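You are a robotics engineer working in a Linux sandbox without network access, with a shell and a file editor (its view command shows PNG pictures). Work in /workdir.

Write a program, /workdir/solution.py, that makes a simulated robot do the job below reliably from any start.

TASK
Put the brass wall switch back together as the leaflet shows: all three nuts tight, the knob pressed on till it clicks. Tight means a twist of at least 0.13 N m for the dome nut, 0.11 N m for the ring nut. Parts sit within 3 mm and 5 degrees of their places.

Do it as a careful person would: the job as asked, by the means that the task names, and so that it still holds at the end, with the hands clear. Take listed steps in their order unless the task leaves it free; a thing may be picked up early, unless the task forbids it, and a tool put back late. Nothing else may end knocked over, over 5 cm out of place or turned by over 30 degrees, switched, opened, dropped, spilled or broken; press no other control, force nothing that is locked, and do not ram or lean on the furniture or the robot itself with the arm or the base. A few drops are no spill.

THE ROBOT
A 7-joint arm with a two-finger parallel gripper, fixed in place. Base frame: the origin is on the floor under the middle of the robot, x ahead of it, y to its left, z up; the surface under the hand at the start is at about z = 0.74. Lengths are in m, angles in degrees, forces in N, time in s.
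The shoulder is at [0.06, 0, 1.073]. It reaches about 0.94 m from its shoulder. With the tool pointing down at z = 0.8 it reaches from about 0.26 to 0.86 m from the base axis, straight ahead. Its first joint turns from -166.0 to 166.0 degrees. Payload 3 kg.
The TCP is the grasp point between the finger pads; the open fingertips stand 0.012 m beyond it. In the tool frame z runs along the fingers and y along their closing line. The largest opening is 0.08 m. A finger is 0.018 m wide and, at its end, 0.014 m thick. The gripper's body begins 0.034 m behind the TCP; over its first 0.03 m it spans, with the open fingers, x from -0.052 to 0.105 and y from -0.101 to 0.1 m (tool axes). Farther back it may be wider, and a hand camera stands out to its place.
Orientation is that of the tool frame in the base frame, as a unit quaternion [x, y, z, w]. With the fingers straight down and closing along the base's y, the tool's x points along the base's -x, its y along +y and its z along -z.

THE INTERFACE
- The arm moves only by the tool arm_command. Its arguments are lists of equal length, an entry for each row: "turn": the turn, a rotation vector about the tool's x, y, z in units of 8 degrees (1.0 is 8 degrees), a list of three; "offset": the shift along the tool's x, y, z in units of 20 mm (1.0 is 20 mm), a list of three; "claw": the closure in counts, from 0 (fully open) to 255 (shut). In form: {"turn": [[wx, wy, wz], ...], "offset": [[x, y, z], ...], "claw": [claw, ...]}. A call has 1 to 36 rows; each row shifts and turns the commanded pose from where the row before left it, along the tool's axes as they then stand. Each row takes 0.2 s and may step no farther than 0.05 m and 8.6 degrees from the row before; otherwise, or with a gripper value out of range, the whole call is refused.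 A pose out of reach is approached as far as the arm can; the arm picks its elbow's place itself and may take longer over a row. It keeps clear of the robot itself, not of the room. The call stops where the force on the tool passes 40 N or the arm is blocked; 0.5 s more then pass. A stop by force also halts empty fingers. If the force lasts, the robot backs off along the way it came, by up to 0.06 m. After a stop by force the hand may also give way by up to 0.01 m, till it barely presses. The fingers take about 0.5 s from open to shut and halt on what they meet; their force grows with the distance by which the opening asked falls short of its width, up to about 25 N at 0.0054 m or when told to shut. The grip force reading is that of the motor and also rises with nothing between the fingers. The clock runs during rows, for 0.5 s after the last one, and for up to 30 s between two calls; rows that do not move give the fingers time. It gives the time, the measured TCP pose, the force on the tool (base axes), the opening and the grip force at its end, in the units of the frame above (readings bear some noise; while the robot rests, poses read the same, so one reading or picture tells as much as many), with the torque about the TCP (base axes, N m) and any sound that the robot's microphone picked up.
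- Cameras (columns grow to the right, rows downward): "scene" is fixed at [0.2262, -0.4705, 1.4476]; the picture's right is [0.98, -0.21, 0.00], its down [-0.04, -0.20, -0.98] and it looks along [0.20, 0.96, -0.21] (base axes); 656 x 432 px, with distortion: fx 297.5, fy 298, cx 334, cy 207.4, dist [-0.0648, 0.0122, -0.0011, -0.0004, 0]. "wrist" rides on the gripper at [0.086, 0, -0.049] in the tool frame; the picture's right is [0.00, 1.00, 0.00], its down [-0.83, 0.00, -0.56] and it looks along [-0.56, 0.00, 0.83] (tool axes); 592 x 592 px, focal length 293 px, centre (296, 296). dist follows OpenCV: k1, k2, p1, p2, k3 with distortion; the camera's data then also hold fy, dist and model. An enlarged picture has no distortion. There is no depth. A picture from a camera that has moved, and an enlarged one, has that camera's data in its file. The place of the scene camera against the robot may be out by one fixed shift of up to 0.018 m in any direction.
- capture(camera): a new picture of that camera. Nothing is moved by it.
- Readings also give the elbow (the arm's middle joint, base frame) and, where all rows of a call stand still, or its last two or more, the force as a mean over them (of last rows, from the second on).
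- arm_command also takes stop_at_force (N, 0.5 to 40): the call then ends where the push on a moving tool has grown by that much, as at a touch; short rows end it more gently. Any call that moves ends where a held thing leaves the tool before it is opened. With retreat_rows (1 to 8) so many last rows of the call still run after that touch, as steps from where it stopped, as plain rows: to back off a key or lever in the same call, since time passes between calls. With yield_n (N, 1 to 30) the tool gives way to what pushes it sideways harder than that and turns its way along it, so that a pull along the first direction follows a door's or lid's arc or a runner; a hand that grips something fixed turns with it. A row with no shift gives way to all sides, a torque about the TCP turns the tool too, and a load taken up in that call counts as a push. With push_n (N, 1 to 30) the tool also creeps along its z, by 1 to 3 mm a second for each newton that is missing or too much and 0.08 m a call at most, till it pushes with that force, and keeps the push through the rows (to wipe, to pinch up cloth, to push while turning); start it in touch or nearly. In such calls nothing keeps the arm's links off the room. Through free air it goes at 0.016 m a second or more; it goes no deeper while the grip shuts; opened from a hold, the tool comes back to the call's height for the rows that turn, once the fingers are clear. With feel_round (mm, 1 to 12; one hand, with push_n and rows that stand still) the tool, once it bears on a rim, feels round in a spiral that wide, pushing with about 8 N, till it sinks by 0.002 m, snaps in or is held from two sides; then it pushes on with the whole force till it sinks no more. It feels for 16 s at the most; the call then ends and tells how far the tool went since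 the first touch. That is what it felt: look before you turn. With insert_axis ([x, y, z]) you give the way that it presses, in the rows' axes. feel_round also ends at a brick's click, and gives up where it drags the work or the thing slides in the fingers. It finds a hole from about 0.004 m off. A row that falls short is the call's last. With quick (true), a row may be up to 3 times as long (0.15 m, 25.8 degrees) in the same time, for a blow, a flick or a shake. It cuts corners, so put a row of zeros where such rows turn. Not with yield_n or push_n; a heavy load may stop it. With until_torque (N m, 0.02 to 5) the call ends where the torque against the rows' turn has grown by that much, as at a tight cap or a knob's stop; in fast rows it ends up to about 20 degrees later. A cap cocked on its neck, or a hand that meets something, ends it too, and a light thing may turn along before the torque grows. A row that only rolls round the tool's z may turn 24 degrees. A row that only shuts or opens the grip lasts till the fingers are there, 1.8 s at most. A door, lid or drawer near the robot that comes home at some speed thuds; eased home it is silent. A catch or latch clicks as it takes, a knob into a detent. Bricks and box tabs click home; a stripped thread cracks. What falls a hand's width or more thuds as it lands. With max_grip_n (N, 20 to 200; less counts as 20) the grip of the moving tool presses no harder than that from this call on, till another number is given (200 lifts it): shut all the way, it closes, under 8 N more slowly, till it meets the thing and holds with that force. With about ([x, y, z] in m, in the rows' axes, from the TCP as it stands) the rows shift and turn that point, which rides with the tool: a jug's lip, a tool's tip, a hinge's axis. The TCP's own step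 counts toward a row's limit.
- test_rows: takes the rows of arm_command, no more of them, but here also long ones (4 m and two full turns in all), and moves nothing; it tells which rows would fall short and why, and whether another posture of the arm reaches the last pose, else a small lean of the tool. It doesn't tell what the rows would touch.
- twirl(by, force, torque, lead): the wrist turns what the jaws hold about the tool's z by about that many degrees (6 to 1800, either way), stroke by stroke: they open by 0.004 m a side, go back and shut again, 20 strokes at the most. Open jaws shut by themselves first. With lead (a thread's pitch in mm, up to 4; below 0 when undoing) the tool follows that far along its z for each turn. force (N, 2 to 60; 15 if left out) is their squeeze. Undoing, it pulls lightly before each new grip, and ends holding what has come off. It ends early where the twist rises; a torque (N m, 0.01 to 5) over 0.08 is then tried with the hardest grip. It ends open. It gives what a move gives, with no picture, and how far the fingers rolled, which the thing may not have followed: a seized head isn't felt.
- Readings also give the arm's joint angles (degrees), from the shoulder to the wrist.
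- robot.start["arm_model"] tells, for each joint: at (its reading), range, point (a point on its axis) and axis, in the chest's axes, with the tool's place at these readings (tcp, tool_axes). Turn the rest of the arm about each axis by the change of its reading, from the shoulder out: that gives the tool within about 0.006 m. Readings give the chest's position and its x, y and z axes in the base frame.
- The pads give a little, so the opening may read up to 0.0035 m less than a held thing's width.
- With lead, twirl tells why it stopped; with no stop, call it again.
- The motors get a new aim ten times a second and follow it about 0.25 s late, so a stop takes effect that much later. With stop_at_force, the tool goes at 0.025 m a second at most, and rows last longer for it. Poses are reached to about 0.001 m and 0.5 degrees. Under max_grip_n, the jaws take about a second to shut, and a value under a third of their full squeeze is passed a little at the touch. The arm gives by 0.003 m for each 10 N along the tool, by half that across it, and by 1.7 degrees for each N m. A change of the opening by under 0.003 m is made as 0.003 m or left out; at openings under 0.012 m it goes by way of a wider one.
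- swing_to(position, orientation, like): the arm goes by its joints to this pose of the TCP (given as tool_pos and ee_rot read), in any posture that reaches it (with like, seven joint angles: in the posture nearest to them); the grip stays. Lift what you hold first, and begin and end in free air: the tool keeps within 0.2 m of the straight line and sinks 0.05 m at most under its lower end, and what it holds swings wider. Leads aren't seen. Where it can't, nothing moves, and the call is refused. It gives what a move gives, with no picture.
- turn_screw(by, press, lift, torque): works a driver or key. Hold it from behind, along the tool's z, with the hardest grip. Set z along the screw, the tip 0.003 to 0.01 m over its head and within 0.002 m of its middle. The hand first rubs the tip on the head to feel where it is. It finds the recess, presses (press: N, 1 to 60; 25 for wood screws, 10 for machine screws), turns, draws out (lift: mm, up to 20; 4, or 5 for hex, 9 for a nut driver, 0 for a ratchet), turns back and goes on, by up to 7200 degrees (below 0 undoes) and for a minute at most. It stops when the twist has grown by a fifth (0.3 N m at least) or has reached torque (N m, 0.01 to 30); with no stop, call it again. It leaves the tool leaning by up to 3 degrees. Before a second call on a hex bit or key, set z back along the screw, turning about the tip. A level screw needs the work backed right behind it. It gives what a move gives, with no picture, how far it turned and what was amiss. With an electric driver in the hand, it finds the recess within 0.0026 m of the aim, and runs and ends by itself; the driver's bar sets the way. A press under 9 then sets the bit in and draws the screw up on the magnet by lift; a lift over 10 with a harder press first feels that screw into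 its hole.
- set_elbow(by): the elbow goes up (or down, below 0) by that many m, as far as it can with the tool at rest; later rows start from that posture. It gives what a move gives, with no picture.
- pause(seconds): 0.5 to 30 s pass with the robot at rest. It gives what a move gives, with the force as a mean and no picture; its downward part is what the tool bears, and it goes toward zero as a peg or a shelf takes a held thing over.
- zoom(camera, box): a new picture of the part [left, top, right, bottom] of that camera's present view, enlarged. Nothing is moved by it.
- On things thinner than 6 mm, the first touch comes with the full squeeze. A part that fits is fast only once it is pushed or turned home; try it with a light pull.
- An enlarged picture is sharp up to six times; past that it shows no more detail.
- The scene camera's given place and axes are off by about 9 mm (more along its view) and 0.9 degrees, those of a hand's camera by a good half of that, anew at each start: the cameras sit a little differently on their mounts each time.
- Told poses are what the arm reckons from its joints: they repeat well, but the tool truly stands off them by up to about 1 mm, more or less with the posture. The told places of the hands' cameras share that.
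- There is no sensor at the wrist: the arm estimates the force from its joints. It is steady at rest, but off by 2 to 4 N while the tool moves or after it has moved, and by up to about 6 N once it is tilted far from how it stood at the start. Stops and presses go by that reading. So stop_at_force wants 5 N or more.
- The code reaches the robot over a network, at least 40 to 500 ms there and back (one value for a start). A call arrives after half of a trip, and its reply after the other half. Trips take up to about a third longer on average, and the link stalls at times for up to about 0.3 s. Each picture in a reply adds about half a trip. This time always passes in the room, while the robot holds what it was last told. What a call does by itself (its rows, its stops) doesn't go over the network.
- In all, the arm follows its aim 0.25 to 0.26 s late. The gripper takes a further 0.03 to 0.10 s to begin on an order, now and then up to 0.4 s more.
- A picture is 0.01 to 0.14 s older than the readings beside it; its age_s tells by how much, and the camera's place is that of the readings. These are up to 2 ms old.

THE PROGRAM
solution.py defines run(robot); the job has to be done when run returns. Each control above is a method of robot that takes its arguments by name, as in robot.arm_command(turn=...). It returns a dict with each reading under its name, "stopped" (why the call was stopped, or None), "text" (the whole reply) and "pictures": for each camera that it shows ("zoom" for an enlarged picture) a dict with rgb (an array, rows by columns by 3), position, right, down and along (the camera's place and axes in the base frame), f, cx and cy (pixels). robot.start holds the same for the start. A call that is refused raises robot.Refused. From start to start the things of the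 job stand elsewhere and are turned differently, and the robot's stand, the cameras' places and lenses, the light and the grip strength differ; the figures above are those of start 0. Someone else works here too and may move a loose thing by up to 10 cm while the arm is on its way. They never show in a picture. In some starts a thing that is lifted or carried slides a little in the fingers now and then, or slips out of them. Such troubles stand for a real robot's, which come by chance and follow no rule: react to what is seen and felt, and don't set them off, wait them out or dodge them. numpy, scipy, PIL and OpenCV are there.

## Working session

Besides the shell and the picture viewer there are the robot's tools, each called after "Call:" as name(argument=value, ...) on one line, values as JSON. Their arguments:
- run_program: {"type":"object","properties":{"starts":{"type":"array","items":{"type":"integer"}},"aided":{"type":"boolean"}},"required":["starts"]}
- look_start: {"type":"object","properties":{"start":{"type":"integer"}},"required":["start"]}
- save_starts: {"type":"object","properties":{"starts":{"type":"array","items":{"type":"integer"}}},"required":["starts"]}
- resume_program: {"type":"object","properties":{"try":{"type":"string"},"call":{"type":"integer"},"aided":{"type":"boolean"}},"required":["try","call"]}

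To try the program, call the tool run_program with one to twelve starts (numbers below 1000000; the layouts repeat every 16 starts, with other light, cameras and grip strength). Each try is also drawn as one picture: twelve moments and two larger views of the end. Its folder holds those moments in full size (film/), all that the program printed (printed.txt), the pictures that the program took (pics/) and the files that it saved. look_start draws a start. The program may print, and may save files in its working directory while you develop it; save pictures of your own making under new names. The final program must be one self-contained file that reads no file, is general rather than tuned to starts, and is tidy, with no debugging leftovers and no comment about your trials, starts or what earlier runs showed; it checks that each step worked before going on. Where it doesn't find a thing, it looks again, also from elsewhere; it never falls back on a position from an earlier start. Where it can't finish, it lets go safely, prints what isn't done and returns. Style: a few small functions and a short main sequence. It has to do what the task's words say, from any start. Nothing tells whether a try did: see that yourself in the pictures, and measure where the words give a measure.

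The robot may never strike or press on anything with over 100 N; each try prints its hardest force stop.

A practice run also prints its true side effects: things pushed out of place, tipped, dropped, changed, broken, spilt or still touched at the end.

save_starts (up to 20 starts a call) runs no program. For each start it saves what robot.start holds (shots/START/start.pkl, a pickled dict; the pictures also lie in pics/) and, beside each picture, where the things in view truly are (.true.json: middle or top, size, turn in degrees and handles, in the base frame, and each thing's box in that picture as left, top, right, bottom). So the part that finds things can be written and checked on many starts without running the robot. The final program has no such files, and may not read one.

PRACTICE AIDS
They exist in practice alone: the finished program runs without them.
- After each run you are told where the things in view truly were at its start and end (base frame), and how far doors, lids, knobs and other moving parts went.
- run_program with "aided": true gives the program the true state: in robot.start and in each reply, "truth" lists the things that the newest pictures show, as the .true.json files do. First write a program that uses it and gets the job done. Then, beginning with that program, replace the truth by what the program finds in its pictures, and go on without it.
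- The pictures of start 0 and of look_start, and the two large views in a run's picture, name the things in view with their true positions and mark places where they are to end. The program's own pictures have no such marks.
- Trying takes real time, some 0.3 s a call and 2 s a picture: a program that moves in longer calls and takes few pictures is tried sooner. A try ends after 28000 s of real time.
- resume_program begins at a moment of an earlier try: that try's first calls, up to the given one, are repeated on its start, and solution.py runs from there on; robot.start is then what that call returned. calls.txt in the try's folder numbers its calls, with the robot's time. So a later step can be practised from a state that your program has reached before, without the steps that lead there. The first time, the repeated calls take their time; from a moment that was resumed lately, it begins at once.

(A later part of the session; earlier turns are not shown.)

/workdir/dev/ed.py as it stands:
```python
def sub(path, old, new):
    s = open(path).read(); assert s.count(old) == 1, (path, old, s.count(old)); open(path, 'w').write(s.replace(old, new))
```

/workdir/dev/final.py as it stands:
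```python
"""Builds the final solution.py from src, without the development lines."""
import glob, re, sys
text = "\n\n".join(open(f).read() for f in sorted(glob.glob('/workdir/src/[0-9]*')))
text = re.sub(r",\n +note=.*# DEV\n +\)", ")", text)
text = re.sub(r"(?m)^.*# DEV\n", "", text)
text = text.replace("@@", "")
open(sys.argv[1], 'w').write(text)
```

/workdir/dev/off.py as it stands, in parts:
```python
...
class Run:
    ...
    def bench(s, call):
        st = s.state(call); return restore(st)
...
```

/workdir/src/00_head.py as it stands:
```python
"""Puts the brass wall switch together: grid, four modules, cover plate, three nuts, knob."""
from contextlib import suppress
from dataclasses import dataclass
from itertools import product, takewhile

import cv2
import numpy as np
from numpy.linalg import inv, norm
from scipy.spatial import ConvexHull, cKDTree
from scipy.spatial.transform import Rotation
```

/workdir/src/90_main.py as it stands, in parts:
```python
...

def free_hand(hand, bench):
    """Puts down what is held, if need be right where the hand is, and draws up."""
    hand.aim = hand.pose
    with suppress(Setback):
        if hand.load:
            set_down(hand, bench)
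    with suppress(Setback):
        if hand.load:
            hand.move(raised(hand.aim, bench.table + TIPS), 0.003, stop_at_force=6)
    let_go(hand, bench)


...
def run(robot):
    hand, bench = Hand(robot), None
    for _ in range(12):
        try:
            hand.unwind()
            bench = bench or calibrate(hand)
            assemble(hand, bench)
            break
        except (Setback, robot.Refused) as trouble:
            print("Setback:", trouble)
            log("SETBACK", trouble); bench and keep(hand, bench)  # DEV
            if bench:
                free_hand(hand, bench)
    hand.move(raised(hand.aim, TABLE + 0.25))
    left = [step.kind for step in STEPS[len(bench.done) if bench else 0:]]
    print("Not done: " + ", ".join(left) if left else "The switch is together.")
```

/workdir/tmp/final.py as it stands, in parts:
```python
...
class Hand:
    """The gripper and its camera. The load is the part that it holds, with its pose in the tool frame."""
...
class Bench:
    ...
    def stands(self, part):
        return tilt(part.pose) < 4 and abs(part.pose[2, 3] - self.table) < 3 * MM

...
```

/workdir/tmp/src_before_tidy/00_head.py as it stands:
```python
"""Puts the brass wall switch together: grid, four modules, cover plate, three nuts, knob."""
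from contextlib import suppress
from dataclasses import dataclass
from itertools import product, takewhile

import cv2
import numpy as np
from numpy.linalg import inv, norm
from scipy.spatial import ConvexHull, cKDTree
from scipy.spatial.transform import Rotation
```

```bash
cd /workdir && python - <<'E'
exec(open('dev/ed.py').read())
sub('src/00_head.py', '''"""Puts the brass wall switch together: grid, four modules, cover plate, three nuts, knob."""
''', '''"""Puts the brass wall switch together: grid, four modules, cover plate, three nuts, knob.

Things are found by their colour and measured by fitting their edges to the hand camera's pictures. Each step is
checked by sight or by touch; after a setback the table is looked over again and the work goes on where it stands.
Poses are 4 x 4 matrices in the base frame, and heights over the table follow from a touch on the box.
"""
from collections import Counter
''')
sub('src/90_main.py', '''def free_hand(hand, bench):''', '''TRIES_PER_STEP = 9


def free_hand(hand, bench):''')
sub('src/90_main.py', '''    with suppress(Setback):
        if hand.load:
            set_down''', '''    with suppress(Setback, hand.robot.Refused):
        if hand.load:
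            set_down''')
sub('src/90_main.py', '''    hand, bench = Hand(robot), None
    for _ in range(12):
''', '''    hand, bench, setbacks = Hand(robot), None, Counter()
    while TRIES_PER_STEP not in setbacks.values():
''')
sub('src/90_main.py', '''            print("Setback:", trouble)
''', '''            print("Setback:", trouble)
            setbacks[bench and len(bench.done)] += 1
''')
E
python dev/final.py tmp/final.py; awk 'length>120{print FNR": "$0}' tmp/final.py; sed -n '/---- Finding the box/,$p' tmp/final.py
```

```text
# ---- Finding the box ----

RIM = 43 * MM


class Bench:
    """What is known of the table: the box and the leaflet, the parts on their seats by step, and the loose parts."""

    def __init__(self, box):
        self.box, self.table = box, box[2, 3]
        self.standing, self.seated, self.loose = [Thing("box", box)], {}, []
        self.handled, self.done = set(), []

    @property
    def fixed(self):
        return self.standing + list(self.seated.values())

    def others(self, part=None):
        return [thing for thing in self.fixed + self.loose if thing is not part]

    def finished(self):
        return [Thing(step.kind, step.seat(self.box)) for step in STEPS]

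    def stands(self, part):
        return tilt(part.pose) < 4 and abs(part.pose[2, 3] - self.table) < 3 * MM

    def merit(self, part, things):
        return best_grasp(part, things, self.table)[1]


def sight_box(view, guess):
    """The box's pose as one view has it, with a camera that may be out of place; None if it isn't there."""
    shape, angles = SHAPES["box"], (-3, -1.5, 0, 1.5, 3)
    guesses = [sweep(shape, shift(z=rise * MM) @ guess, [view], 0.03, angles, 2 * MM) for rise in range(-18, 19, 9)]
    pose, share = max((settle(shape, pose, [view], (10, 10, 15, 1, 1, 5), 4 * MM) for pose in guesses), key=score)
    return pose if share > 0.6 and view.contains(view.project(apply(pose, shape.points))).mean() > 0.8 else None


def outward(bearing):
    """A frame at the table's height under the shoulder, with its x along a bearing."""
    return shift(*SHOULDER[:2], TABLE) @ turn(z=bearing)


def spot_box(view, bearing, spread):
    """The pose near a bearing at which a view most shows a white case on a dark blue base, and how much it does."""
    area = lattice(np.arange(0.45, 0.9, 0.006), np.arange(-spread, spread, 0.006), 0)
    places = apply(outward(bearing), area.reshape(-1, 3))
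    case = np.linspace((-0.07, 0, 0.036), (0.07, 0, 0.036), 9)
    base, around = (np.vstack([np.linspace(*side, 5, endpoint=False) for side in sides(rectangle(*size))])
                    for size in ((202, 84, 13), (270, 150, 0)))
    best = None, -1.0
    for angle in range(0, 180, 9):
        pixels = [view.project(places[:, None] + apply(turn(z=angle), points)) for points in (case, base, around)]
        white, blue, table = (np.log(view.sample(spots)) for spots in pixels)
        colour = alike(blue - np.median(table, 1, keepdims=True), BOX_TINT).mean(1)
        contrast = 2 * (np.median(white, 1) - np.median(blue, 1)).mean(1).clip(0, 0.5)
        likeness = colour * contrast * view.contains(pixels[1]).mean(1)
        best = max(best, (shift(*places[likeness.argmax()]) @ turn(z=angle), likeness.max()), key=score)
    return best


def find_box(hand):
    """Seeks the box in the scene camera's picture and looks at the likeliest places from close by. Its frame has y
    away from the robot."""
    scene = View(hand.robot.capture(camera="scene")["pictures"]["scene"], np.eye(4))
    first = azimuth(shift(*hand.robot.start["tool_pos"]))
    guesses = [spot_box(scene, first + aside, 0.13) for aside in range(-80, 81, 20)]
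    for guess, _ in sorted(guesses, key=score, reverse=True):
        for bearing in np.linspace(azimuth(hand.aim), azimuth(guess), 3)[1:]:
            hand.move(tool_at(outward(bearing) @ shift(0.56, 0, HIGH - TABLE), 0))
        view = hand.look()
        guess, likeness = spot_box(view, azimuth(guess), 0.25)
        box = sight_box(view, pin_down("box", guess, [view])[0]) if likeness > 0.3 else None
        if box is not None:
            return upright(box, TABLE) @ turn(z=180 * (wrap(azimuth(box) - heading(box)) < 0))
    raise Setback("the box wasn't found")


def box_views(hand, box, stations):
    for *place, roll in stations:
        hand.move(tool_at(box @ shift(*place), roll))
        yield hand.look(Thing("box", box).crate(15))


def feel_table(hand, box):
    """The table's height, by light touches of both fingers on the box's rim. A stop may come early, never late, so
    the lower of two counts."""
    rim, heights = box @ shift(z=RIM + TIPS) @ DOWN, []
    hand.grip(0.041)
    hand.move(shift(z=0.07) @ rim)
    for _ in range(2):
        hand.move(shift(z=0.012) @ rim)
        if not hand.move(shift(z=-0.012) @ rim, MM, stop_at_force=7):
            heights.append(hand.pose[2, 3] - RIM - TIPS)
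    hand.move(shift(z=0.07) @ rim)
    if len(heights) < 2 or abs(min(heights) - box[2, 3]) > 0.009:
        raise Setback("the box's rim wasn't felt")
    return min(heights)


def calibrate(hand):
    """Finds the box, and from views all round it how the camera sits on the hand."""
    hand.grip(OPEN)
    box = find_box(hand)
    stations = [(-0.17, -0.04, 0.28, -90), (0, -0.06, 0.28, 0), (0.17, -0.04, 0.28, 90), (0, 0, 0.28, 180)]
    views = list(box_views(hand, box, stations))
    seen = [sight_box(view, box) for view in views]
    if any(pose is None for pose in seen):
        raise Setback("the box wasn't seen from all sides")
    box = shift(*np.mean(seen, 0)[:2, 3], TABLE) @ turn(z=heading(np.mean(seen, 0)))
    hand.correction = shift(*np.mean([(box - pose)[:3, 3] @ view.told[:3, :3] for view, pose in zip(views, seen)], 0))
    views += box_views(hand, box, [(0, 0, 0.13, roll) for roll in (180, 90, 0, -90)])
    box = upright(box, feel_table(hand, box))
    for view in views:
        view.correction = hand.correction
    for some in (views[:4], views):
        box = fit(SHAPES["box"], box, some, (5, 5, 0.001, 0.001, 0.001, 5), (10, 7, 5, 3, 3), [10, 10, 10, 1, 1, 1])
        for view in views:
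            hand.correction = view.correction = some[0].correction
    if np.mean([support(SHAPES["box"], box, view) for view in views]) < 0.6:
        raise Setback("the views of the box disagree")
    return Bench(box)


# ---- Finding the parts ----

HEADROOM = 58 * MM
TABLE_AREA = (-0.46, 0.46, -0.235, 0.16)
# Where the table is looked at from: x and y in the box's frame, and the tool's roll.
STATIONS = [(-0.25, -0.06, -90), (0, -0.09, 0), (-0.25, -0.06, 90), (0, 0, 180), (0.25, -0.06, 90), (0.25, -0.06, -90)]


def travel(hand, bench, goal):
    """Goes up, over and down to a pose, no higher than it takes to keep clear, and gently with a load."""
    points, blocks = points_of(bench.others()), hand_blocks(hand.opening, hand.load)
    for height in bench.table + np.arange(0.07, 0.31, 0.01):
        start, end = (raised(pose, max(pose[2, 3], height)) for pose in (hand.aim, goal))
        if all(lowest(pose, blocks) > bench.table + HEADROOM and clearance(pose, blocks, points) > 5 * MM
               for pose in path(start, end, 0.02)):
            break
    for pose in (start, end, goal):
        if norm(step_between(hand.aim, pose)) > 1 and not hand.move(pose, 0.015 if hand.load else 0.03):
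            raise Setback("the arm didn't get where it was sent")


def views_from(hand, bench, tools, points=None):
    hand.grip(OPEN)
    for tool in tools:
        travel(hand, bench, within_reach(tool, 0.015))
        yield hand.look(points)


def examine(hand, bench, kind, place, span):
    """Looks from three sides for a part that may lie in any way within a span of a place. Gives its pose and how
    well the views bear it out."""
    shape, ground = SHAPES[kind], Ground(bench.others(), bench.table)
    width = 2 * span / MM + np.ptp(shape.points, axis=0).max() / MM + 30
    tools = [tool_at(place @ shift(0, -0.02, 0.17), roll) for roll in (-75, 45, 165)]
    views = list(views_from(hand, bench, tools, apply(place, np.vstack([circle(width, 0), circle(width, 60)]))))
    poses = list(rough_poses(kind, place, span, views, ground))
    poses += [prop_up(shape, pose, views) for pose in poses]
    seats = [step.rest(bench.box) for step in STEPS if step.kind == kind and step not in bench.seated]
    poses += [seat for seat in seats if norm((seat - place)[:2, 3]) < span]
    for view in views:
        view.blockers += solids_of(bench.others())
    pose, share = max((appraise(kind, pose, views, ground) for pose in poses), key=score)
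    return upright(pose, bench.table) if bench.stands(Thing(kind, pose)) else pose, share


def find_fallen(hand, bench, kind, spots):
    """The pose of a part that may have fallen, or None. It is sought where its colour shows, then on the box."""
    extra = 0.02 * (kind in STRIPS)
    places = [(spot, 0.02 + extra, 0.15) for spot, likeness in spots if likeness > 0.15]
    best = None, 0.5
    for place, span, credit in places + [(bench.box @ shift(x), 0.056, 0) for x in (0, -0.07, 0.07)]:
        pose, share = examine(hand, bench, kind, place, span)
        best = max(best, (pose, share + credit * (share > 0.45)), key=score)
        if best[1] > 0.7:
            break
    return best[0]


def find_standing(kind, spots, views):
    """The pose of a part that stands at one of the spots, or None."""
    pose, share, colour = None, 0, 0
    for spot, likeness in spots:
        if likeness > max(share * colour * 1.2, 0.2):
            other, more = pin_down(kind, spot, views)
            if more * likeness > share * colour:
                pose, share, colour = other, more, likeness
    return pose if share > (0.75 if kind in STRIPS else 0.4) else None


def find_leaflet(views, box):
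    pose, share = pin_down("leaflet", box @ shift(y=0.135), views, np.arange(-4, 4.1, 0.8))
    if share < 0.4:
        raise Setback("the leaflet wasn't found")
    return Thing("leaflet", pose)


def survey(hand, bench):
    """Looks over the table for the leaflet and the parts that are still wanted, the largest first. Those that aren't
    seen standing, and small ones of a kind that the hand has touched, are then sought from close by."""
    views = list(views_from(hand, bench, [tool_at(bench.box @ shift(x, y, 0.29), roll) for x, y, roll in STATIONS]))
    bench.loose, taken = [], [bench.standing[0].crate(3)]
    for view in views:
        view.blockers += bench.standing[0].solids[:2] + [part.solids[0] for part in bench.seated.values()]
    bench.standing[1:] = [find_leaflet(views, bench.box)]
    taken.append(bench.standing[1].points)
    for view in views:
        view.blockers += bench.standing[1].solids
    wanted = sorted((step.kind for step in STEPS if step not in bench.seated), key=list(COLOURS).index)
    for closely in (False, True):
        for kind in [kind for kind in wanted if closely or kind in STRIPS or kind not in bench.handled]:
            spots = colour_spots(kind, views, bench.box, TABLE_AREA, 6, taken)
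            pose = find_fallen(hand, bench, kind, spots) if closely else find_standing(kind, spots, views)
            if pose is not None:
                wanted.remove(kind)
                bench.loose.append(Thing(kind, pose))
                taken.append(bench.loose[-1].crate(2))
                for view in views:
                    view.blockers.append(half_spaces(taken[-1]))


# ---- Picking up and setting down ----

HOVER = 0.135
LANE = -0.09  # The line along the box, on the side of the robot, near which parts are put down.


def check_place(hand, bench, part):
    """Looks closely at a standing part and brings its pose up to date."""
    view = hand.look(part.crate(22), solids_of(bench.fixed))
    pose, share = pin_down(part.kind, part.pose, [view])
    if share < 0.45:
        raise Setback(f"the {part.kind} isn't where it was seen")
    part.pose = pose


def sight_load(held, tool, view):
    """The pose of a held part. One view hardly tells its distance, so the likeliest causes are tried first: it sits
    as it was taken, it has slid down or aside between the pads, it lies there in any other way."""
    along_pads = abs(tool[:3, 1] @ held.pose[:3, :3]) < 0.7
    freedom = np.where(along_pads, (1, 1, 0.3), 0.3).tolist() + np.where(along_pads, 0.3, 1).tolist()
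    pose, share = settle(held.shape, held.pose, [view], freedom, MM)
    if share < 0.8:
        moves = MM * np.vstack([np.outer(np.arange(1.2, 9, 0.4), (0, 0, -1)),
                                np.outer(np.arange(-1.6, 1.7, 0.4), tool[:3, 0])])
        angles = range(-8, 9) if held.kind in STRIPS else [0]
        swings = [tool @ turn(y=angle) @ inv(tool) @ held.pose for angle in angles]
        slid, more = settle(held.shape, match(held.shape, swings, moves, [view], 0.5 * MM), [view], freedom, MM)
        pose, share = (slid, more) if more > share + 0.05 else (pose, share)
    if share < 0.55:
        askew = sweep(held.shape, held.pose, [view], 0.008, np.arange(-20, 21, 2), 0.5 * MM, tool @ turn(x=90))
        askew, more = settle(held.shape, askew, [view], np.multiply(freedom, 3), MM)
        pose, share = (askew, more) if more > share + 0.25 else (pose, share)
    return pose


def check_load(hand, bench):
    """Looks at the held part and brings its pose up to date."""
    held = Thing(hand.load.kind, hand.pose @ hand.load.pose)
    hand.load.pose = inv(hand.pose) @ sight_load(held, hand.pose, hand.look(held.crate(8), solids_of(bench.fixed)))


def go_over(hand, bench, part):
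    """Brings the hand over a part, turned for its best grasp; gives that grasp."""
    grasp, _ = best_grasp(part, bench.others(), bench.table)
    if grasp is None:
        raise Setback(f"there is no way to grasp the {part.kind}")
    travel(hand, bench, raised(part.pose @ grasp.tool, part.points[:, 2].min() + HOVER))
    return grasp


def descend(hand, goal, stride):
    """Goes down to a pose and stops at a touch; tries once more, since the force reading wavers."""
    return any(hand.move(goal, stride, stop_at_force=8) for _ in range(2))


def leave_edge(hand, bench):
    """Carries the load low, away from the table's front edge, as far as the way is free."""
    points, blocks = points_of(bench.others()), hand_blocks(hand.opening, hand.load)
    depths = np.arange(0.02, LANE - (inv(bench.box) @ hand.aim)[1, 3], 0.008)

    def free_way(slant):
        poses = (shift(*bench.box[:3, :3] @ (slant * depth, depth, 0)) @ hand.aim for depth in depths)
        return list(takewhile(lambda pose: clearance(pose, blocks, points) > 4 * MM and slack(pose) > 0.01, poses))

    way = max(map(free_way, (0, -0.5, 0.5, -1, 1)), key=len)
    if way:
        hand.move(way[-1], 0.015)


def pick_up(hand, bench, part):
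    """Takes a loose part; tells whether it can be fitted from this grasp."""
    bench.handled.add(part.kind)
    grasp = go_over(hand, bench, part)
    if bench.stands(part):
        hand.grip(OPEN)
        check_place(hand, bench, part)
        grasp = go_over(hand, bench, part)
    tool = part.pose @ grasp.tool
    hand.grip(grasp.opening)
    hand.move(raised(tool, hand.aim[2, 3] - 0.03))
    if descend(hand, shift(z=0.022) @ tool, 0.005):
        descend(hand, tool, 0.002)
    if hand.pose[2, 3] > tool[2, 3] + 2 * MM:
        raise Setback(f"the hand met something on its way to the {part.kind}")
    hand.grip(0)
    if abs(hand.opening - grasp.width + 0.7 * MM) > grasp.leeway:
        raise Setback(f"the fingers closed on {hand.opening / MM:.0f} mm instead of the {part.kind}")
    bench.loose.remove(part)
    hand.load = Thing(part.kind, inv(grasp.tool))
    hand.load.pose[[0, 2], 3] = (inv(hand.pose) @ part.pose)[[0, 2], 3]
    if not hand.move(shift(z=0.022) @ hand.aim, 0.004, stop_at_force=15):
        hand.grip(grasp.opening)
        raise Setback(f"the {part.kind} doesn't come free")
    leave_edge(hand, bench)
    return grasp.direct


def landing(hand, lean):
    """The pose of the leaning tool over a top at which the load comes down on it, or else the fingertips nearly do."""
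    tool = DOWN @ turn(y=lean)
    points = apply(tool, hand.load.points)
    top = min(points[:, 2].min(), lowest(tool, hand_blocks(hand.opening + 0.007)[len(BODY):]) - MM)
    return shift(*-(points.min(0) + points.max(0))[:2] / 2, -top) @ tool


def righting_lean(hand):
    """The lean of the tool that lands the load as nearly upright as the hand's body allows."""
    axis = hand.load.pose[:3, 2]
    wanted = np.degrees(np.arctan2(axis[0], -axis[2])) if abs(axis[1]) < 0.7 else 0
    return next((lean for lean in np.linspace(wanted, 0, 90) if lowest(landing(hand, lean), BODY) > 0), 0)


def free_place(hand, bench, down):
    """A place before the box where the load can be landed and then be taken as it has to be fitted."""
    things, here = bench.others() + bench.finished(), inv(bench.box) @ hand.pose
    points, blocks = points_of(things), hand_blocks(hand.opening + 0.01, hand.load)
    spots = lattice(np.arange(-0.32, 0.33, 0.02), np.arange(-0.17, -0.04, 0.02), 0).reshape(-1, 3)
    spots = apply(bench.box, sorted(spots, key=lambda spot: abs(spot[0] - here[0, 3]) + 2 * abs(spot[1] - LANE)))
    for room, merit in ((20 * MM, 17), (10 * MM, 15), (4 * MM, 10)):
        for spot in spots:
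            for angle in sorted(range(-150, 181, 30), key=abs):
                place = shift(*spot) @ turn(z=yaw(hand.pose) + angle)
                part = Thing(hand.load.kind, upright(place @ down @ hand.load.pose, bench.table))
                if (slack(place @ down) > 0.02 and apply(inv(bench.box), part.points)[:, 1].min() > -0.215
                        and clearance(place @ down, blocks, points) > room and bench.merit(part, things) > merit):
                    return place
    raise Setback("there is no free place on the table")


def let_go(hand, bench):
    """Opens a little and draws straight up."""
    hand.grip(min(hand.opening + (3.5 if hand.opening < 0.015 else 7) * MM, OPEN))
    hand.move(raised(hand.aim, max(hand.aim[2, 3], bench.table + HOVER)), 0.01)


def set_down(hand, bench):
    """Puts the load on a free place. One that couldn't be turned quite upright is let fall into its balance and
    looked at."""
    lean, kind = righting_lean(hand), hand.load.kind
    place = free_place(hand, bench, landing(hand, lean))
    travel(hand, bench, shift(z=0.045) @ place @ landing(hand, lean))
    check_load(hand, bench)
    goal = place @ landing(hand, lean)
    part = Thing(kind, goal @ hand.load.pose)
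    if descend(hand, shift(z=0.005) @ goal, 0.004):
        hand.move(shift(z=-MM) @ goal, 0.0012, stop_at_force=6)
    let_go(hand, bench)
    if not bench.stands(part):
        part.pose, share = examine(hand, bench, kind, shift(*place[:3, 3]) @ turn(z=heading(bench.box)), 0.02)
        if share < 0.55:
            raise Setback(f"the {kind} isn't where it was put")
    bench.loose.append(Thing(kind, upright(part.pose, bench.table)) if bench.stands(part) else part)


def take(hand, bench, part):
    """Picks up a part, or else the neighbour that is in its way; tells whether the part can now be fitted."""
    def gain(other):
        return bench.merit(other, bench.others()) > -np.inf, bench.merit(part, bench.others(other))

    first = part
    if bench.merit(part, bench.others()) < min(bench.merit(part, bench.fixed) - 4, 3):
        first = max((other for other in bench.loose if other is not part), key=gain)
    return pick_up(hand, bench, first) and first is part


def hemmed_in(bench, part):
    """Whether the assembly will leave too little room for the hand by the time that a part is wanted."""
    later = bench.fixed + bench.finished()[:[step.kind for step in STEPS].index(part.kind)]
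    return bench.merit(part, later) < min(bench.merit(part, bench.others()) - 1, 6)


def clear_the_way(hand, bench):
    """Stands fallen parts up on free places, and moves there those that would be hemmed in."""
    for _ in range(10):
        part = next((part for part in bench.loose if not bench.stands(part) or hemmed_in(bench, part)), None)
        if part is None:
            return
        take(hand, bench, part)
        set_down(hand, bench)
    raise Setback(f"the {part.kind} couldn't be stood on a free place")


def fetch(hand, bench, kind):
    """Takes a part of this kind so that it can be fitted; one that stands awkwardly is first moved."""
    for _ in range(4):
        parts = [part for part in bench.loose if part.kind == kind]
        if not parts:
            raise Setback(f"no {kind} was found")
        if take(hand, bench, max(parts, key=lambda part: bench.merit(part, bench.others()))):
            return
        set_down(hand, bench)
    raise Setback(f"the {kind} couldn't be taken upright")


# ---- Fitting, tightening and pressing ----

OVER = 88 * MM
FULL_TURN = (186, -94)
SHORT_STROKE = 50
NUT_OPENING = 23.5 * MM


def holding_at(hand, seat):
    """The tool's pose that has the load on its seat, turned as suits the wrist."""
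    kind = hand.load.kind
    angles = range(0, 360, 2) if kind in ROUND else [0] if kind == "plate" else [0, 180]
    tools = [seat @ turn(z=angle) @ inv(hand.load.pose) for angle in angles]
    return min(tools, key=lambda tool: abs(yaw(tool) - azimuth(tool) - (FULL_TURN[0] if kind in PITCH else 90)))


def line_up(hand, bench, step):
    """Brings the load over its seat and looks at it and at its guide; gives the seat as it is seen from there."""
    seat, guide = step.rest(bench.box), next(thing for thing in bench.fixed if thing.kind == step.guide)
    travel(hand, bench, holding_at(hand, raised(seat, bench.table + OVER)))
    check_load(hand, bench)
    held = Thing(hand.load.kind, hand.pose @ hand.load.pose)
    view = hand.look(guide.crate(2), solids_of(thing for thing in bench.fixed + [held] if thing is not guide))
    pose, share = settle(guide.shape, guide.pose, [view], (1, 1, 0.2, 0.05, 0.05, 0.3), 1.2 * MM)
    pose = pose if share > 0.3 else guide.pose
    if step.guide in ("box", "grid"):
        flipped = abs(wrap(heading(pose) - heading(seat))) > 90
        return upright(pose @ turn(z=180 * flipped), seat[2, 3]) @ shift(step.x * MM)
    return upright(pose, seat[2, 3])


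def is_home(hand, seat):
    """Whether the load is down, or so nearly down that no edge can still hold it up."""
    return (hand.pose @ hand.load.pose)[2, 3] < seat[2, 3] + (1.3 if hand.load.kind in ROUND else 4) * MM


def bring_home(hand, bench, step):
    """Lowers the load onto its seat, and feels round where it bears on an edge."""
    for _ in range(4):
        seat = line_up(hand, bench, step)
        if apply(inv(hand.load.pose), (0, 0, TIPS))[2] < 0:
            raise Setback(f"the fingers reach below the {step.kind}")
        goal, hand.heard = holding_at(hand, seat), ""
        hand.move(raised(goal, hand.aim[2, 3]))
        hand.move(shift(z=bench.table + (step.entry + 4) * MM - seat[2, 3]) @ goal, 0.003, stop_at_force=8)
        hand.move(shift(z=-3 * MM) @ goal, 0.0012, stop_at_force=5 if step.kind in ROUND else 7)
        if not is_home(hand, seat):
            hand.rows([np.zeros(6)] * 10, push_n=8, feel_round=3)
            hand.aim = hand.pose
        if is_home(hand, seat):
            return
    raise Setback(f"the {step.kind} wouldn't go onto its seat")


def start_thread(hand):
    """Gives the held nut its first turn."""
    nut, angle = shift(*(hand.aim @ hand.load.pose)[:3, 3]), np.ptp(FULL_TURN)
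    sink = PITCH[hand.load.kind] * angle / 360 + 0.5 * MM
    tool = inv(nut) @ hand.aim
    poses = [nut @ shift(z=-sink * share) @ turn(z=-angle * share) @ tool for share in np.linspace(0, 1, 36)]
    hand.rows([step_between(*pair) for pair in zip(poses, poses[1:])])
    hand.aim = hand.pose


def put_on(hand, bench, step):
    fetch(hand, bench, step.kind)
    bring_home(hand, bench, step)
    if step.kind in PITCH:
        start_thread(hand)
    pose = hand.pose @ hand.load.pose
    bench.seated[step] = Thing(step.kind, upright(pose, max(pose[2, 3], step.seat(bench.box)[2, 3])))
    let_go(hand, bench)


def inspect(hand, bench, step, most):
    """Looks at a part on the box from two sides, brings its pose up to date and tells how high over its seat it
    stands. If it stands higher than it may, or aside, it counts as loose again."""
    part, seat, roll = bench.seated[step], step.seat(bench.box), yaw(hand.aim) - azimuth(hand.aim)
    views = [hand.look(part.crate(6 if part.kind in STRIPS else 20), solids_of(bench.others(part)))]
    hand.move(tool_at(hand.aim, roll + (90 if roll < 45 else -90)))
    views.append(hand.look(part.crate(6 if part.kind in STRIPS else 20), solids_of(bench.others(part))))
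    freedom = (1, 1, 2) + 3 * (0.01 if part.kind in ROUND else 2,)
    part.pose, share = settle(part.shape, part.pose, views, freedom, 2 * MM)
    off = (part.pose - seat)[:3, 3]
    if share < 0.33 or norm(off[:2]) > 3.5 * MM or off[2] > most or tilt(part.pose) > 4:
        del bench.seated[step]
        raise Setback(f"the {part.kind} isn't seen in its place")
    return off[2]


def strokes(hand, start, angle, count):
    """Turns a nut stroke by stroke, from a pose of the tool through an angle."""
    rows = int(np.ceil(angle / 23.5))
    forth, rest = [(0, 0, 0, 0, 0, angle / rows)] * rows, [np.zeros(6)]
    for pose in (raised(start, hand.aim[2, 3]), start):
        hand.move(pose)
    for number in range(count):
        back = list(-np.array(forth)) + rest if number else []
        if not hand.rows(back + rest + forth + 2 * rest, [NUT_OPENING] * len(back) + [0] * (rows + 2) + [NUT_OPENING]):
            raise Setback("the hand was stopped in turning a nut")
    hand.aim = start @ turn(z=angle)


def run_down(hand, bench, step):
    """Runs a nut nearly down by long strokes, with the fingertips over the switches."""
    nut, sink = bench.seated[step], PITCH[step.kind] * np.ptp(FULL_TURN) / 360
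    for _ in range(5):
        hand.move(raised(hand.aim, bench.table + 0.11))
        left = inspect(hand, bench, step, 0.012) - (2 if step.kind == "ring" else 0.6) * MM
        count = min(round(left / sink), 4)
        if count < 1:
            return
        tips = max(nut.pose[2, 3] + 1.5 * MM, bench.table + 0.0708)
        strokes(hand, tool_at(raised(nut.pose, tips + TIPS), FULL_TURN[0]), np.ptp(FULL_TURN), count)
        nut.pose = shift(z=-count * sink) @ nut.pose


def tighten(hand, bench, step):
    """Runs a nut down, turns it by short strokes between the switches till it holds the twist, and nips it up.
    Where the nut doesn't hold against the nip, the twist is tried once more."""
    nut, seat = bench.seated[step], step.seat(bench.box)
    travel(hand, bench, tool_at(raised(seat, bench.table + 0.11), FULL_TURN[1]))
    hand.grip(NUT_OPENING)
    run_down(hand, bench, step)
    roll = wrap(heading(bench.box) + 180 - azimuth(seat)) + SHORT_STROKE / 2
    start = tool_at(raised(nut.pose, seat[2, 3] + 2 * MM + TIPS), roll)
    hand.move(raised(start, hand.aim[2, 3]))

    def holds_against(times):
        hand.move(start, 0.01)
        return hand.twirl(SHORT_STROKE, PITCH[step.kind], times * TWIST[step.kind])

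    tight = any(holds_against(1.1) and (holds_against(1.5) or holds_against(1.1)) for _ in range(24))
    let_go(hand, bench)
    nut.pose = raised(nut.pose, seat[2, 3])
    inspect(hand, bench, step, 2.5 * MM)
    if not tight:
        raise Setback(f"the {step.kind} nut doesn't get tight")


def press_on(hand, bench, step):
    """Presses the knob's top with the shut fingers till it clicks."""
    knob = bench.seated[step]
    top = tool_at(raised(knob.pose, knob.points[:, 2].max() + TIPS), 90)
    travel(hand, bench, raised(top, bench.table + HOVER))
    hand.grip(0)
    hand.move(shift(z=0.01) @ top, 0.01)
    hand.move(shift(z=-0.004) @ top, 0.0012, stop_at_force=6)
    for force in (15, 23, 30):
        if "snap" not in hand.heard:
            hand.rows([np.zeros(6)] * 15, push_n=force)
    hand.aim, knob.pose = hand.pose, raised(knob.pose, step.seat(bench.box)[2, 3])
    hand.move(raised(top, bench.table + HOVER + 0.01), 0.005)
    hand.grip(OPEN)
    inspect(hand, bench, step, 2.5 * MM)
    if "snap" not in hand.heard:
        raise Setback("the knob didn't click")


# ---- The job ----

TRIES_PER_STEP = 9


def free_hand(hand, bench):
    """Puts down what is held, if need be right where the hand is, and draws up."""
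    hand.aim = hand.pose
    with suppress(Setback, hand.robot.Refused):
        if hand.load:
            set_down(hand, bench)
    with suppress(Setback):
        if hand.load:
            hand.move(raised(hand.aim, bench.table + TIPS), 0.003, stop_at_force=6)
    let_go(hand, bench)


def assemble(hand, bench):
    """Takes up the work where it stands."""
    survey(hand, bench)
    clear_the_way(hand, bench)
    for step in STEPS[len(bench.done):]:
        if step not in bench.seated:
            put_on(hand, bench, step)
        if step.kind in PITCH:
            tighten(hand, bench, step)
        elif step.kind == "knob":
            press_on(hand, bench, step)
        else:
            inspect(hand, bench, step, 2.5 * MM)
        bench.done.append(step)


def run(robot):
    hand, bench, setbacks = Hand(robot), None, Counter()
    while TRIES_PER_STEP not in setbacks.values():
        try:
            hand.unwind()
            bench = bench or calibrate(hand)
            assemble(hand, bench)
            break
        except (Setback, robot.Refused) as trouble:
            print("Setback:", trouble)
            setbacks[bench and len(bench.done)] += 1
            if bench:
                free_hand(hand, bench)
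    hand.move(raised(hand.aim, TABLE + 0.25))
    left = [step.kind for step in STEPS[len(bench.done) if bench else 0:]]
    print("Not done: " + ", ".join(left) if left else "The switch is together.")
```

```bash
cd /workdir && python dev/final.py solution.py && cp solution.py tmp/final_v1.py && python -c "
ns={}; exec(open('solution.py').read(),ns); print('run' in ns)" && grep -cE "DEV|open\(|pickle|truth" solution.py; md5sum solution.py
```

```text
True
0
8747fb51482f2846b66318adeae37e50  solution.py
```

Call:
run_program(starts=[80,81,82,83,84,85,86,87,88,89,90,91])

```text
start 80: the program ran to its end; ended at 1115 s after 472 calls; force stops 0; side effects: none; picture: runs/046_start80/film.png
truly, at the start (base frame, m): switch grid middle [0.227, 0.677, 0.744], turned 51.0 degrees; rocker switch middle [0.3, 0.531, 0.759], turned 118.0 degrees; rocker switch middle [0.308, 0.387, 0.759], turned -137.0 degrees; dimmer module middle [0.551, 0.47, 0.766], turned -57.0 degrees; pilot lamp middle [0.381, 0.591, 0.759], turned 115.0 degrees; brass cover plate middle [0.719, 0.221, 0.746], turned 36.0 degrees; dome nut middle [0.365, 0.439, 0.747], turned 166.0 degrees; dome nut middle [0.279, 0.448, 0.747], turned 37.0 degrees; ring nut middle [0.596, 0.348, 0.744], turned -143.0 degrees; dimmer knob middle [0.566, 0.188, 0.75], turned 117.0 degrees
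truly, at the end (base frame, m): switch grid middle [0.488, 0.432, 0.787], turned 135.0 degrees; rocker switch middle [0.455, 0.464, 0.79], turned 135.0 degrees; rocker switch middle [0.477, 0.443, 0.79], turned -46.0 degrees; pilot lamp middle [0.521, 0.398, 0.79], turned 134.0 degrees; brass cover plate middle [0.488, 0.431, 0.797], turned -44.0 degrees; dome nut middle [0.542, 0.378, 0.811], turned 36.0 degrees; dome nut middle [0.434, 0.485, 0.811], turned -62.0 degrees; dimmer knob middle [0.499, 0.421, 0.816], turned -66.0 degrees; leaflet middle [0.643, 0.591, 0.873], turned -45.0 degrees
Setback: the hand met something on its way to the plate
The switch is together.

start 81: the program ran to its end; ended at 1436 s after 543 calls; force stops 0; side effects: none; picture: runs/046_start81/film.png
truly, at the start (base frame, m): switch grid middle [0.33, 0.497, 0.744], turned -133.0 degrees; rocker switch middle [0.422, 0.698, 0.759], turned -70.0 degrees; rocker switch middle [0.476, 0.41, 0.759], turned -60.0 degrees; dimmer module middle [0.406, 0.316, 0.766], turned -149.0 degrees; pilot lamp middle [0.657, 0.251, 0.759], turned 23.0 degrees; brass cover plate middle [0.854, 0.21, 0.746], turned 26.0 degrees; dome nut middle [0.353, 0.356, 0.747], turned -17.0 degrees; dome nut middle [0.807, 0.324, 0.747], turned -41.0 degrees; ring nut middle [0.685, 0.348, 0.744], turned 49.0 degrees; dimmer knob middle [0.547, 0.325, 0.75], turned -65.0 degrees
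truly, at the end (base frame, m): switch grid middle [0.559, 0.431, 0.787], turned -45.0 degrees; rocker switch middle [0.526, 0.464, 0.79], turned -45.0 degrees; rocker switch middle [0.548, 0.442, 0.79], turned -45.0 degrees; pilot lamp middle [0.592, 0.398, 0.79], turned 135.0 degrees; brass cover plate middle [0.559, 0.431, 0.797], turned -44.0 degrees; dome nut middle [0.505, 0.485, 0.811], turned -113.0 degrees; dome nut middle [0.612, 0.378, 0.811], turned -149.0 degrees; dimmer knob middle [0.57, 0.42, 0.816], turned 72.0 degrees; leaflet middle [0.727, 0.6, 0.873], turned -45.0 degrees
Setback: the fingers closed on 0 mm instead of the rocker
Setback: a part slipped out of the fingers
Setback: a part slipped out of the fingers
The switch is together.

start 82: the program ran to its end; ended at 1298 s after 568 calls; force stops 0; side effects: none; picture: runs/046_start82/film.png
truly, at the start (base frame, m): switch grid middle [0.276, 0.773, 0.744], turned 152.0 degrees; rocker switch middle [0.276, 0.452, 0.759], turned 127.0 degrees; rocker switch middle [0.304, 0.517, 0.759], turned -91.0 degrees; dimmer module middle [0.369, 0.363, 0.766], turned -129.0 degrees; pilot lamp middle [0.482, 0.282, 0.759], turned 84.0 degrees; brass cover plate middle [0.665, 0.206, 0.746], turned 70.0 degrees; dome nut middle [0.599, 0.377, 0.747], turned -120.0 degrees; dome nut middle [0.564, 0.541, 0.747], turned 142.0 degrees; ring nut middle [0.656, 0.421, 0.744], turned -105.0 degrees; dimmer knob middle [0.425, 0.422, 0.75], turned 30.0 degrees
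truly, at the end (base frame, m): switch grid middle [0.488, 0.503, 0.787], turned 135.0 degrees; rocker switch middle [0.454, 0.535, 0.79], turned 135.0 degrees; rocker switch middle [0.476, 0.514, 0.79], turned -45.0 degrees; pilot lamp middle [0.52, 0.47, 0.79], turned 135.0 degrees; brass cover plate middle [0.488, 0.502, 0.797], turned -45.0 degrees; dome nut middle [0.541, 0.449, 0.811], turned 90.0 degrees; dome nut middle [0.434, 0.556, 0.811], turned -1.0 degrees; dimmer knob middle [0.499, 0.492, 0.816], turned 123.0 degrees; leaflet middle [0.604, 0.688, 0.873], turned -45.0 degrees
Setback: a part slipped out of the fingers
Setback: the ring isn't where it was seen
Setback: a part slipped out of the fingers
Setback: a part slipped out of the fingers
The switch is together.

start 83: the program ran to its end; ended at 1500 s after 609 calls; force stops 0; side effects: none; picture: runs/046_start83/film.png
truly, at the start (base frame, m): switch grid middle [0.784, 0.164, 0.744], turned 48.0 degrees; rocker switch middle [0.7, 0.311, 0.759], turned 138.0 degrees; rocker switch middle [0.658, 0.062, 0.759], turned -123.0 degrees; dimmer module middle [0.569, 0.091, 0.766], turned 97.0 degrees; pilot lamp middle [0.675, -0.241, 0.759], turned -153.0 degrees; brass cover plate middle [0.832, -0.247, 0.746], turned -87.0 degrees; dome nut middle [0.549, 0.0, 0.747], turned 133.0 degrees; dome nut middle [0.631, -0.17, 0.747], turned -70.0 degrees; ring nut middle [0.852, 0.024, 0.744], turned 5.0 degrees; dimmer knob middle [0.674, -0.087, 0.75], turned 34.0 degrees
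truly, at the end (base frame, m): switch grid middle [0.751, -0.04, 0.787], turned 90.0 degrees; rocker switch middle [0.75, 0.006, 0.79], turned -90.0 degrees; rocker switch middle [0.75, -0.024, 0.79], turned -90.0 degrees; pilot lamp middle [0.75, -0.086, 0.79], turned -90.0 degrees; brass cover plate middle [0.75, -0.04, 0.797], turned -89.0 degrees; dome nut middle [0.75, -0.116, 0.811], turned 27.0 degrees; dome nut middle [0.75, 0.036, 0.811], turned -158.0 degrees; dimmer knob middle [0.751, -0.056, 0.816], turned 134.0 degrees; leaflet middle [0.989, -0.04, 0.873], turned -90.0 degrees
Setback: the arm didn't get where it was sent
Setback: a part slipped out of the fingers
Setback: a part slipped out of the fingers
The switch is together.

start 84: the program ran to its end; ended at 1285 s after 482 calls; force stops 0; side effects: none; picture: runs/046_start84/film.png
truly, at the start (base frame, m): switch grid middle [0.397, 0.627, 0.744], turned 137.0 degrees; rocker switch middle [0.196, 0.535, 0.759], turned -61.0 degrees; rocker switch middle [0.51, 0.159, 0.759], turned 9.0 degrees; dimmer module middle [0.351, 0.35, 0.766], turned -141.0 degrees; pilot lamp middle [0.579, 0.466, 0.759], turned 70.0 degrees; brass cover plate middle [0.601, 0.178, 0.746], turned 138.0 degrees; dome nut middle [0.456, 0.19, 0.747], turned -87.0 degrees; dome nut middle [0.66, 0.277, 0.747], turned -114.0 degrees; ring nut middle [0.521, 0.3, 0.744], turned -106.0 degrees; dimmer knob middle [0.836, 0.161, 0.75], turned -20.0 degrees
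truly, at the end (base frame, m): switch grid middle [0.523, 0.396, 0.787], turned -45.0 degrees; rocker switch middle [0.49, 0.429, 0.79], turned -45.0 degrees; rocker switch middle [0.512, 0.408, 0.79], turned 135.0 degrees; pilot lamp middle [0.556, 0.364, 0.79], turned 135.0 degrees; brass cover plate middle [0.523, 0.396, 0.797], turned -45.0 degrees; dome nut middle [0.577, 0.342, 0.811], turned 174.0 degrees; dome nut middle [0.469, 0.45, 0.811], turned 111.0 degrees; dimmer knob middle [0.534, 0.385, 0.816], turned 171.0 degrees; leaflet middle [0.692, 0.565, 0.873], turned -45.0 degrees
Setback: a part slipped out of the fingers
The switch is together.

start 85: the program ran to its end; ended at 1963 s after 694 calls; force stops 0; side effects: none; picture: runs/046_start85/film.png
truly, at the start (base frame, m): switch grid middle [0.449, 0.706, 0.744], turned -59.0 degrees; rocker switch middle [0.375, 0.616, 0.759], turned -22.0 degrees; rocker switch middle [0.382, 0.404, 0.759], turned 154.0 degrees; dimmer module middle [0.614, 0.556, 0.766], turned -43.0 degrees; pilot lamp middle [0.48, 0.452, 0.759], turned 148.0 degrees; brass cover plate middle [0.841, 0.273, 0.746], turned -15.0 degrees; dome nut middle [0.557, 0.62, 0.747], turned 17.0 degrees; dome nut middle [0.705, 0.374, 0.747], turned -32.0 degrees; ring nut middle [0.765, 0.385, 0.744], turned 161.0 degrees; dimmer knob middle [0.759, 0.451, 0.75], turned -75.0 degrees
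truly, at the end (base frame, m): switch grid middle [0.594, 0.468, 0.787], turned -45.0 degrees; rocker switch middle [0.583, 0.478, 0.79], turned 135.0 degrees; rocker switch middle [0.561, 0.5, 0.79], turned -45.0 degrees; dimmer module middle [0.604, 0.457, 0.797], turned 134.0 degrees; pilot lamp middle [0.627, 0.435, 0.79], turned 135.0 degrees; brass cover plate middle [0.593, 0.467, 0.797], turned -45.0 degrees; dome nut middle [0.648, 0.413, 0.811], turned -134.0 degrees; dome nut middle [0.54, 0.521, 0.811], turned -122.0 degrees; ring nut middle [0.604, 0.457, 0.807], turned 5.0 degrees; dimmer knob middle [0.703, 0.488, 0.75], turned -77.0 degrees; leaflet middle [0.763, 0.636, 0.873], turned -45.0 degrees
Setback: the fingers closed on 0 mm instead of the knob
Setback: there is no way to grasp the knob
Setback: there is no way to grasp the knob
Setback: there is no way to grasp the knob
Setback: there is no way to grasp the knob
Setback: there is no way to grasp the knob
Setback: there is no way to grasp the knob
Setback: there is no way to grasp the knob
Setback: there is no way to grasp the knob
Not done: knob

start 86: the program ran to its end; ended at 1275 s after 475 calls; force stops 0; side effects: none; picture: runs/046_start86/film.png
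truly, at the start (base frame, m): switch grid middle [0.397, 0.656, 0.744], turned -75.0 degrees; rocker switch middle [0.197, 0.636, 0.759], turned 96.0 degrees; rocker switch middle [0.461, 0.375, 0.759], turned 111.0 degrees; dimmer module middle [0.529, 0.565, 0.766], turned 137.0 degrees; pilot lamp middle [0.41, 0.426, 0.759], turned 62.0 degrees; brass cover plate middle [0.715, 0.313, 0.746], turned 48.0 degrees; dome nut middle [0.626, 0.448, 0.747], turned 30.0 degrees; dome nut middle [0.71, 0.193, 0.747], turned -68.0 degrees; ring nut middle [0.342, 0.46, 0.744], turned -10.0 degrees; dimmer knob middle [0.592, 0.329, 0.75], turned -122.0 degrees
truly, at the end (base frame, m): switch grid middle [0.523, 0.467, 0.787], turned -45.0 degrees; rocker switch middle [0.513, 0.478, 0.79], turned 135.0 degrees; rocker switch middle [0.491, 0.5, 0.79], turned 135.0 degrees; pilot lamp middle [0.556, 0.434, 0.79], turned 135.0 degrees; brass cover plate middle [0.523, 0.467, 0.797], turned -45.0 degrees; dome nut middle [0.469, 0.521, 0.811], turned -86.0 degrees; dome nut middle [0.577, 0.413, 0.811], turned 146.0 degrees; dimmer knob middle [0.534, 0.456, 0.816], turned 43.0 degrees; leaflet middle [0.692, 0.636, 0.873], turned -45.0 degrees
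Setback: the fingers closed on 0 mm instead of the lamp
The switch is together.

start 87: the program ran to its end; ended at 1239 s after 512 calls; force stops 0; side effects: none; picture: runs/046_start87/film.png
truly, at the start (base frame, m): switch grid middle [0.216, 0.585, 0.744], turned -64.0 degrees; rocker switch middle [0.393, 0.462, 0.759], turned 49.0 degrees; rocker switch middle [0.476, 0.309, 0.759], turned 93.0 degrees; dimmer module middle [0.464, 0.391, 0.766], turned 144.0 degrees; pilot lamp middle [0.672, 0.416, 0.759], turned 36.0 degrees; brass cover plate middle [0.718, 0.237, 0.746], turned -38.0 degrees; dome nut middle [0.577, 0.266, 0.747], turned 105.0 degrees; dome nut middle [0.403, 0.317, 0.747], turned 165.0 degrees; ring nut middle [0.467, 0.244, 0.744], turned 94.0 degrees; dimmer knob middle [0.55, 0.552, 0.75], turned 135.0 degrees
truly, at the end (base frame, m): switch grid middle [0.488, 0.502, 0.787], turned -46.0 degrees; rocker switch middle [0.456, 0.534, 0.79], turned 134.0 degrees; rocker switch middle [0.478, 0.513, 0.79], turned 135.0 degrees; pilot lamp middle [0.521, 0.468, 0.79], turned 135.0 degrees; brass cover plate middle [0.488, 0.502, 0.797], turned -45.0 degrees; dome nut middle [0.542, 0.448, 0.811], turned -23.0 degrees; dome nut middle [0.434, 0.556, 0.811], turned 85.0 degrees; dimmer knob middle [0.499, 0.49, 0.816], turned -148.0 degrees; leaflet middle [0.638, 0.683, 0.873], turned -44.0 degrees
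Setback: the fingers closed on 0 mm instead of the ring
Setback: a part slipped out of the fingers
The switch is together.

start 88: the program ran to its end; ended at 1130 s after 469 calls; force stops 0; side effects: none; picture: runs/046_start88/film.png
truly, at the start (base frame, m): switch grid middle [0.401, 0.753, 0.744], turned -84.0 degrees; rocker switch middle [0.314, 0.64, 0.759], turned -8.0 degrees; rocker switch middle [0.391, 0.492, 0.759], turned 27.0 degrees; dimmer module middle [0.465, 0.443, 0.766], turned 6.0 degrees; pilot lamp middle [0.51, 0.597, 0.759], turned -58.0 degrees; brass cover plate middle [0.758, 0.278, 0.746], turned -101.0 degrees; dome nut middle [0.681, 0.519, 0.747], turned -135.0 degrees; dome nut middle [0.472, 0.367, 0.747], turned 43.0 degrees; ring nut middle [0.577, 0.352, 0.744], turned 89.0 degrees; dimmer knob middle [0.558, 0.276, 0.75], turned 103.0 degrees
truly, at the end (base frame, m): switch grid middle [0.594, 0.468, 0.787], turned -45.0 degrees; rocker switch middle [0.583, 0.479, 0.79], turned 135.0 degrees; rocker switch middle [0.561, 0.5, 0.79], turned 135.0 degrees; pilot lamp middle [0.627, 0.435, 0.79], turned -45.0 degrees; brass cover plate middle [0.594, 0.467, 0.797], turned -44.0 degrees; dome nut middle [0.54, 0.52, 0.811], turned 140.0 degrees; dome nut middle [0.648, 0.413, 0.811], turned -142.0 degrees; dimmer knob middle [0.605, 0.457, 0.816], turned -84.0 degrees; leaflet middle [0.763, 0.635, 0.873], turned -45.0 degrees
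Setback: the hand met something on its way to the plate
The switch is together.

start 89: the program ran to its end; ended at 1393 s after 522 calls; force stops 0; side effects: none; picture: runs/046_start89/film.png
truly, at the start (base frame, m): switch grid middle [0.395, 0.668, 0.744], turned 27.0 degrees; rocker switch middle [0.221, 0.666, 0.759], turned 124.0 degrees; rocker switch middle [0.41, 0.394, 0.759], turned 163.0 degrees; dimmer module middle [0.267, 0.539, 0.766], turned 48.0 degrees; pilot lamp middle [0.455, 0.589, 0.759], turned 9.0 degrees; brass cover plate middle [0.7, 0.143, 0.746], turned -41.0 degrees; dome nut middle [0.562, 0.525, 0.747], turned 160.0 degrees; dome nut middle [0.543, 0.316, 0.747], turned -109.0 degrees; ring nut middle [0.411, 0.292, 0.744], turned -1.0 degrees; dimmer knob middle [0.785, 0.327, 0.75], turned -53.0 degrees
truly, at the end (base frame, m): switch grid middle [0.559, 0.431, 0.787], turned 135.0 degrees; rocker switch middle [0.526, 0.464, 0.79], turned 135.0 degrees; rocker switch middle [0.547, 0.442, 0.79], turned -45.0 degrees; pilot lamp middle [0.591, 0.398, 0.79], turned -46.0 degrees; brass cover plate middle [0.558, 0.432, 0.797], turned -45.0 degrees; dome nut middle [0.612, 0.378, 0.811], turned 58.0 degrees; dome nut middle [0.505, 0.485, 0.811], turned 69.0 degrees; dimmer knob middle [0.57, 0.42, 0.816], turned 10.0 degrees; leaflet middle [0.727, 0.6, 0.873], turned -45.0 degrees
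Setback: a part slipped out of the fingers
Setback: a part slipped out of the fingers
The switch is together.

start 90: the program ran to its end; ended at 1207 s after 444 calls; force stops 0; side effects: none; picture: runs/046_start90/film.png
truly, at the start (base frame, m): switch grid middle [0.479, 0.631, 0.744], turned -49.0 degrees; rocker switch middle [0.465, 0.458, 0.759], turned -158.0 degrees; rocker switch middle [0.35, 0.461, 0.759], turned 86.0 degrees; dimmer module middle [0.74, 0.425, 0.766], turned 9.0 degrees; pilot lamp middle [0.416, 0.409, 0.759], turned -144.0 degrees; brass cover plate middle [0.867, 0.192, 0.746], turned 137.0 degrees; dome nut middle [0.634, 0.274, 0.747], turned 38.0 degrees; dome nut middle [0.752, 0.274, 0.747], turned 25.0 degrees; ring nut middle [0.545, 0.392, 0.744], turned -111.0 degrees; dimmer knob middle [0.697, 0.233, 0.75], turned 152.0 degrees
truly, at the end (base frame, m): switch grid middle [0.629, 0.431, 0.787], turned -46.0 degrees; rocker switch middle [0.597, 0.464, 0.79], turned -46.0 degrees; rocker switch middle [0.618, 0.442, 0.79], turned 135.0 degrees; pilot lamp middle [0.662, 0.398, 0.79], turned -45.0 degrees; brass cover plate middle [0.629, 0.431, 0.797], turned -45.0 degrees; dome nut middle [0.683, 0.378, 0.811], turned -139.0 degrees; dome nut middle [0.576, 0.485, 0.811], turned -101.0 degrees; dimmer knob middle [0.64, 0.42, 0.816], turned -37.0 degrees; leaflet middle [0.798, 0.6, 0.873], turned -45.0 degrees
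The switch is together.

start 91: the program ran to its end; ended at 1643 s after 577 calls; force stops 0; side effects: none; picture: runs/046_start91/film.png
truly, at the start (base frame, m): switch grid middle [0.411, 0.687, 0.744], turned 37.0 degrees; rocker switch middle [0.531, 0.684, 0.759], turned -105.0 degrees; rocker switch middle [0.488, 0.53, 0.759], turned -55.0 degrees; dimmer module middle [0.636, 0.609, 0.766], turned -151.0 degrees; pilot lamp middle [0.244, 0.684, 0.759], turned 26.0 degrees; brass cover plate middle [0.84, 0.355, 0.746], turned 118.0 degrees; dome nut middle [0.45, 0.592, 0.747], turned -133.0 degrees; dome nut middle [0.754, 0.238, 0.747], turned -8.0 degrees; ring nut middle [0.564, 0.344, 0.744], turned 97.0 degrees; dimmer knob middle [0.451, 0.45, 0.75], turned -105.0 degrees
truly, at the end (base frame, m): switch grid middle [0.593, 0.538, 0.787], turned 135.0 degrees; rocker switch middle [0.561, 0.571, 0.79], turned -45.0 degrees; rocker switch middle [0.583, 0.549, 0.79], turned 135.0 degrees; pilot lamp middle [0.626, 0.505, 0.79], turned 135.0 degrees; brass cover plate middle [0.594, 0.538, 0.797], turned -45.0 degrees; dome nut middle [0.54, 0.591, 0.811], turned -42.0 degrees; dome nut middle [0.648, 0.484, 0.811], turned -112.0 degrees; dimmer knob middle [0.604, 0.527, 0.816], turned 74.0 degrees; leaflet middle [0.762, 0.706, 0.873], turned -45.0 degrees
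Setback: a part slipped out of the fingers
Setback: a part slipped out of the fingers
Setback: the fingers closed on 0 mm instead of the ring
The switch is together.
```

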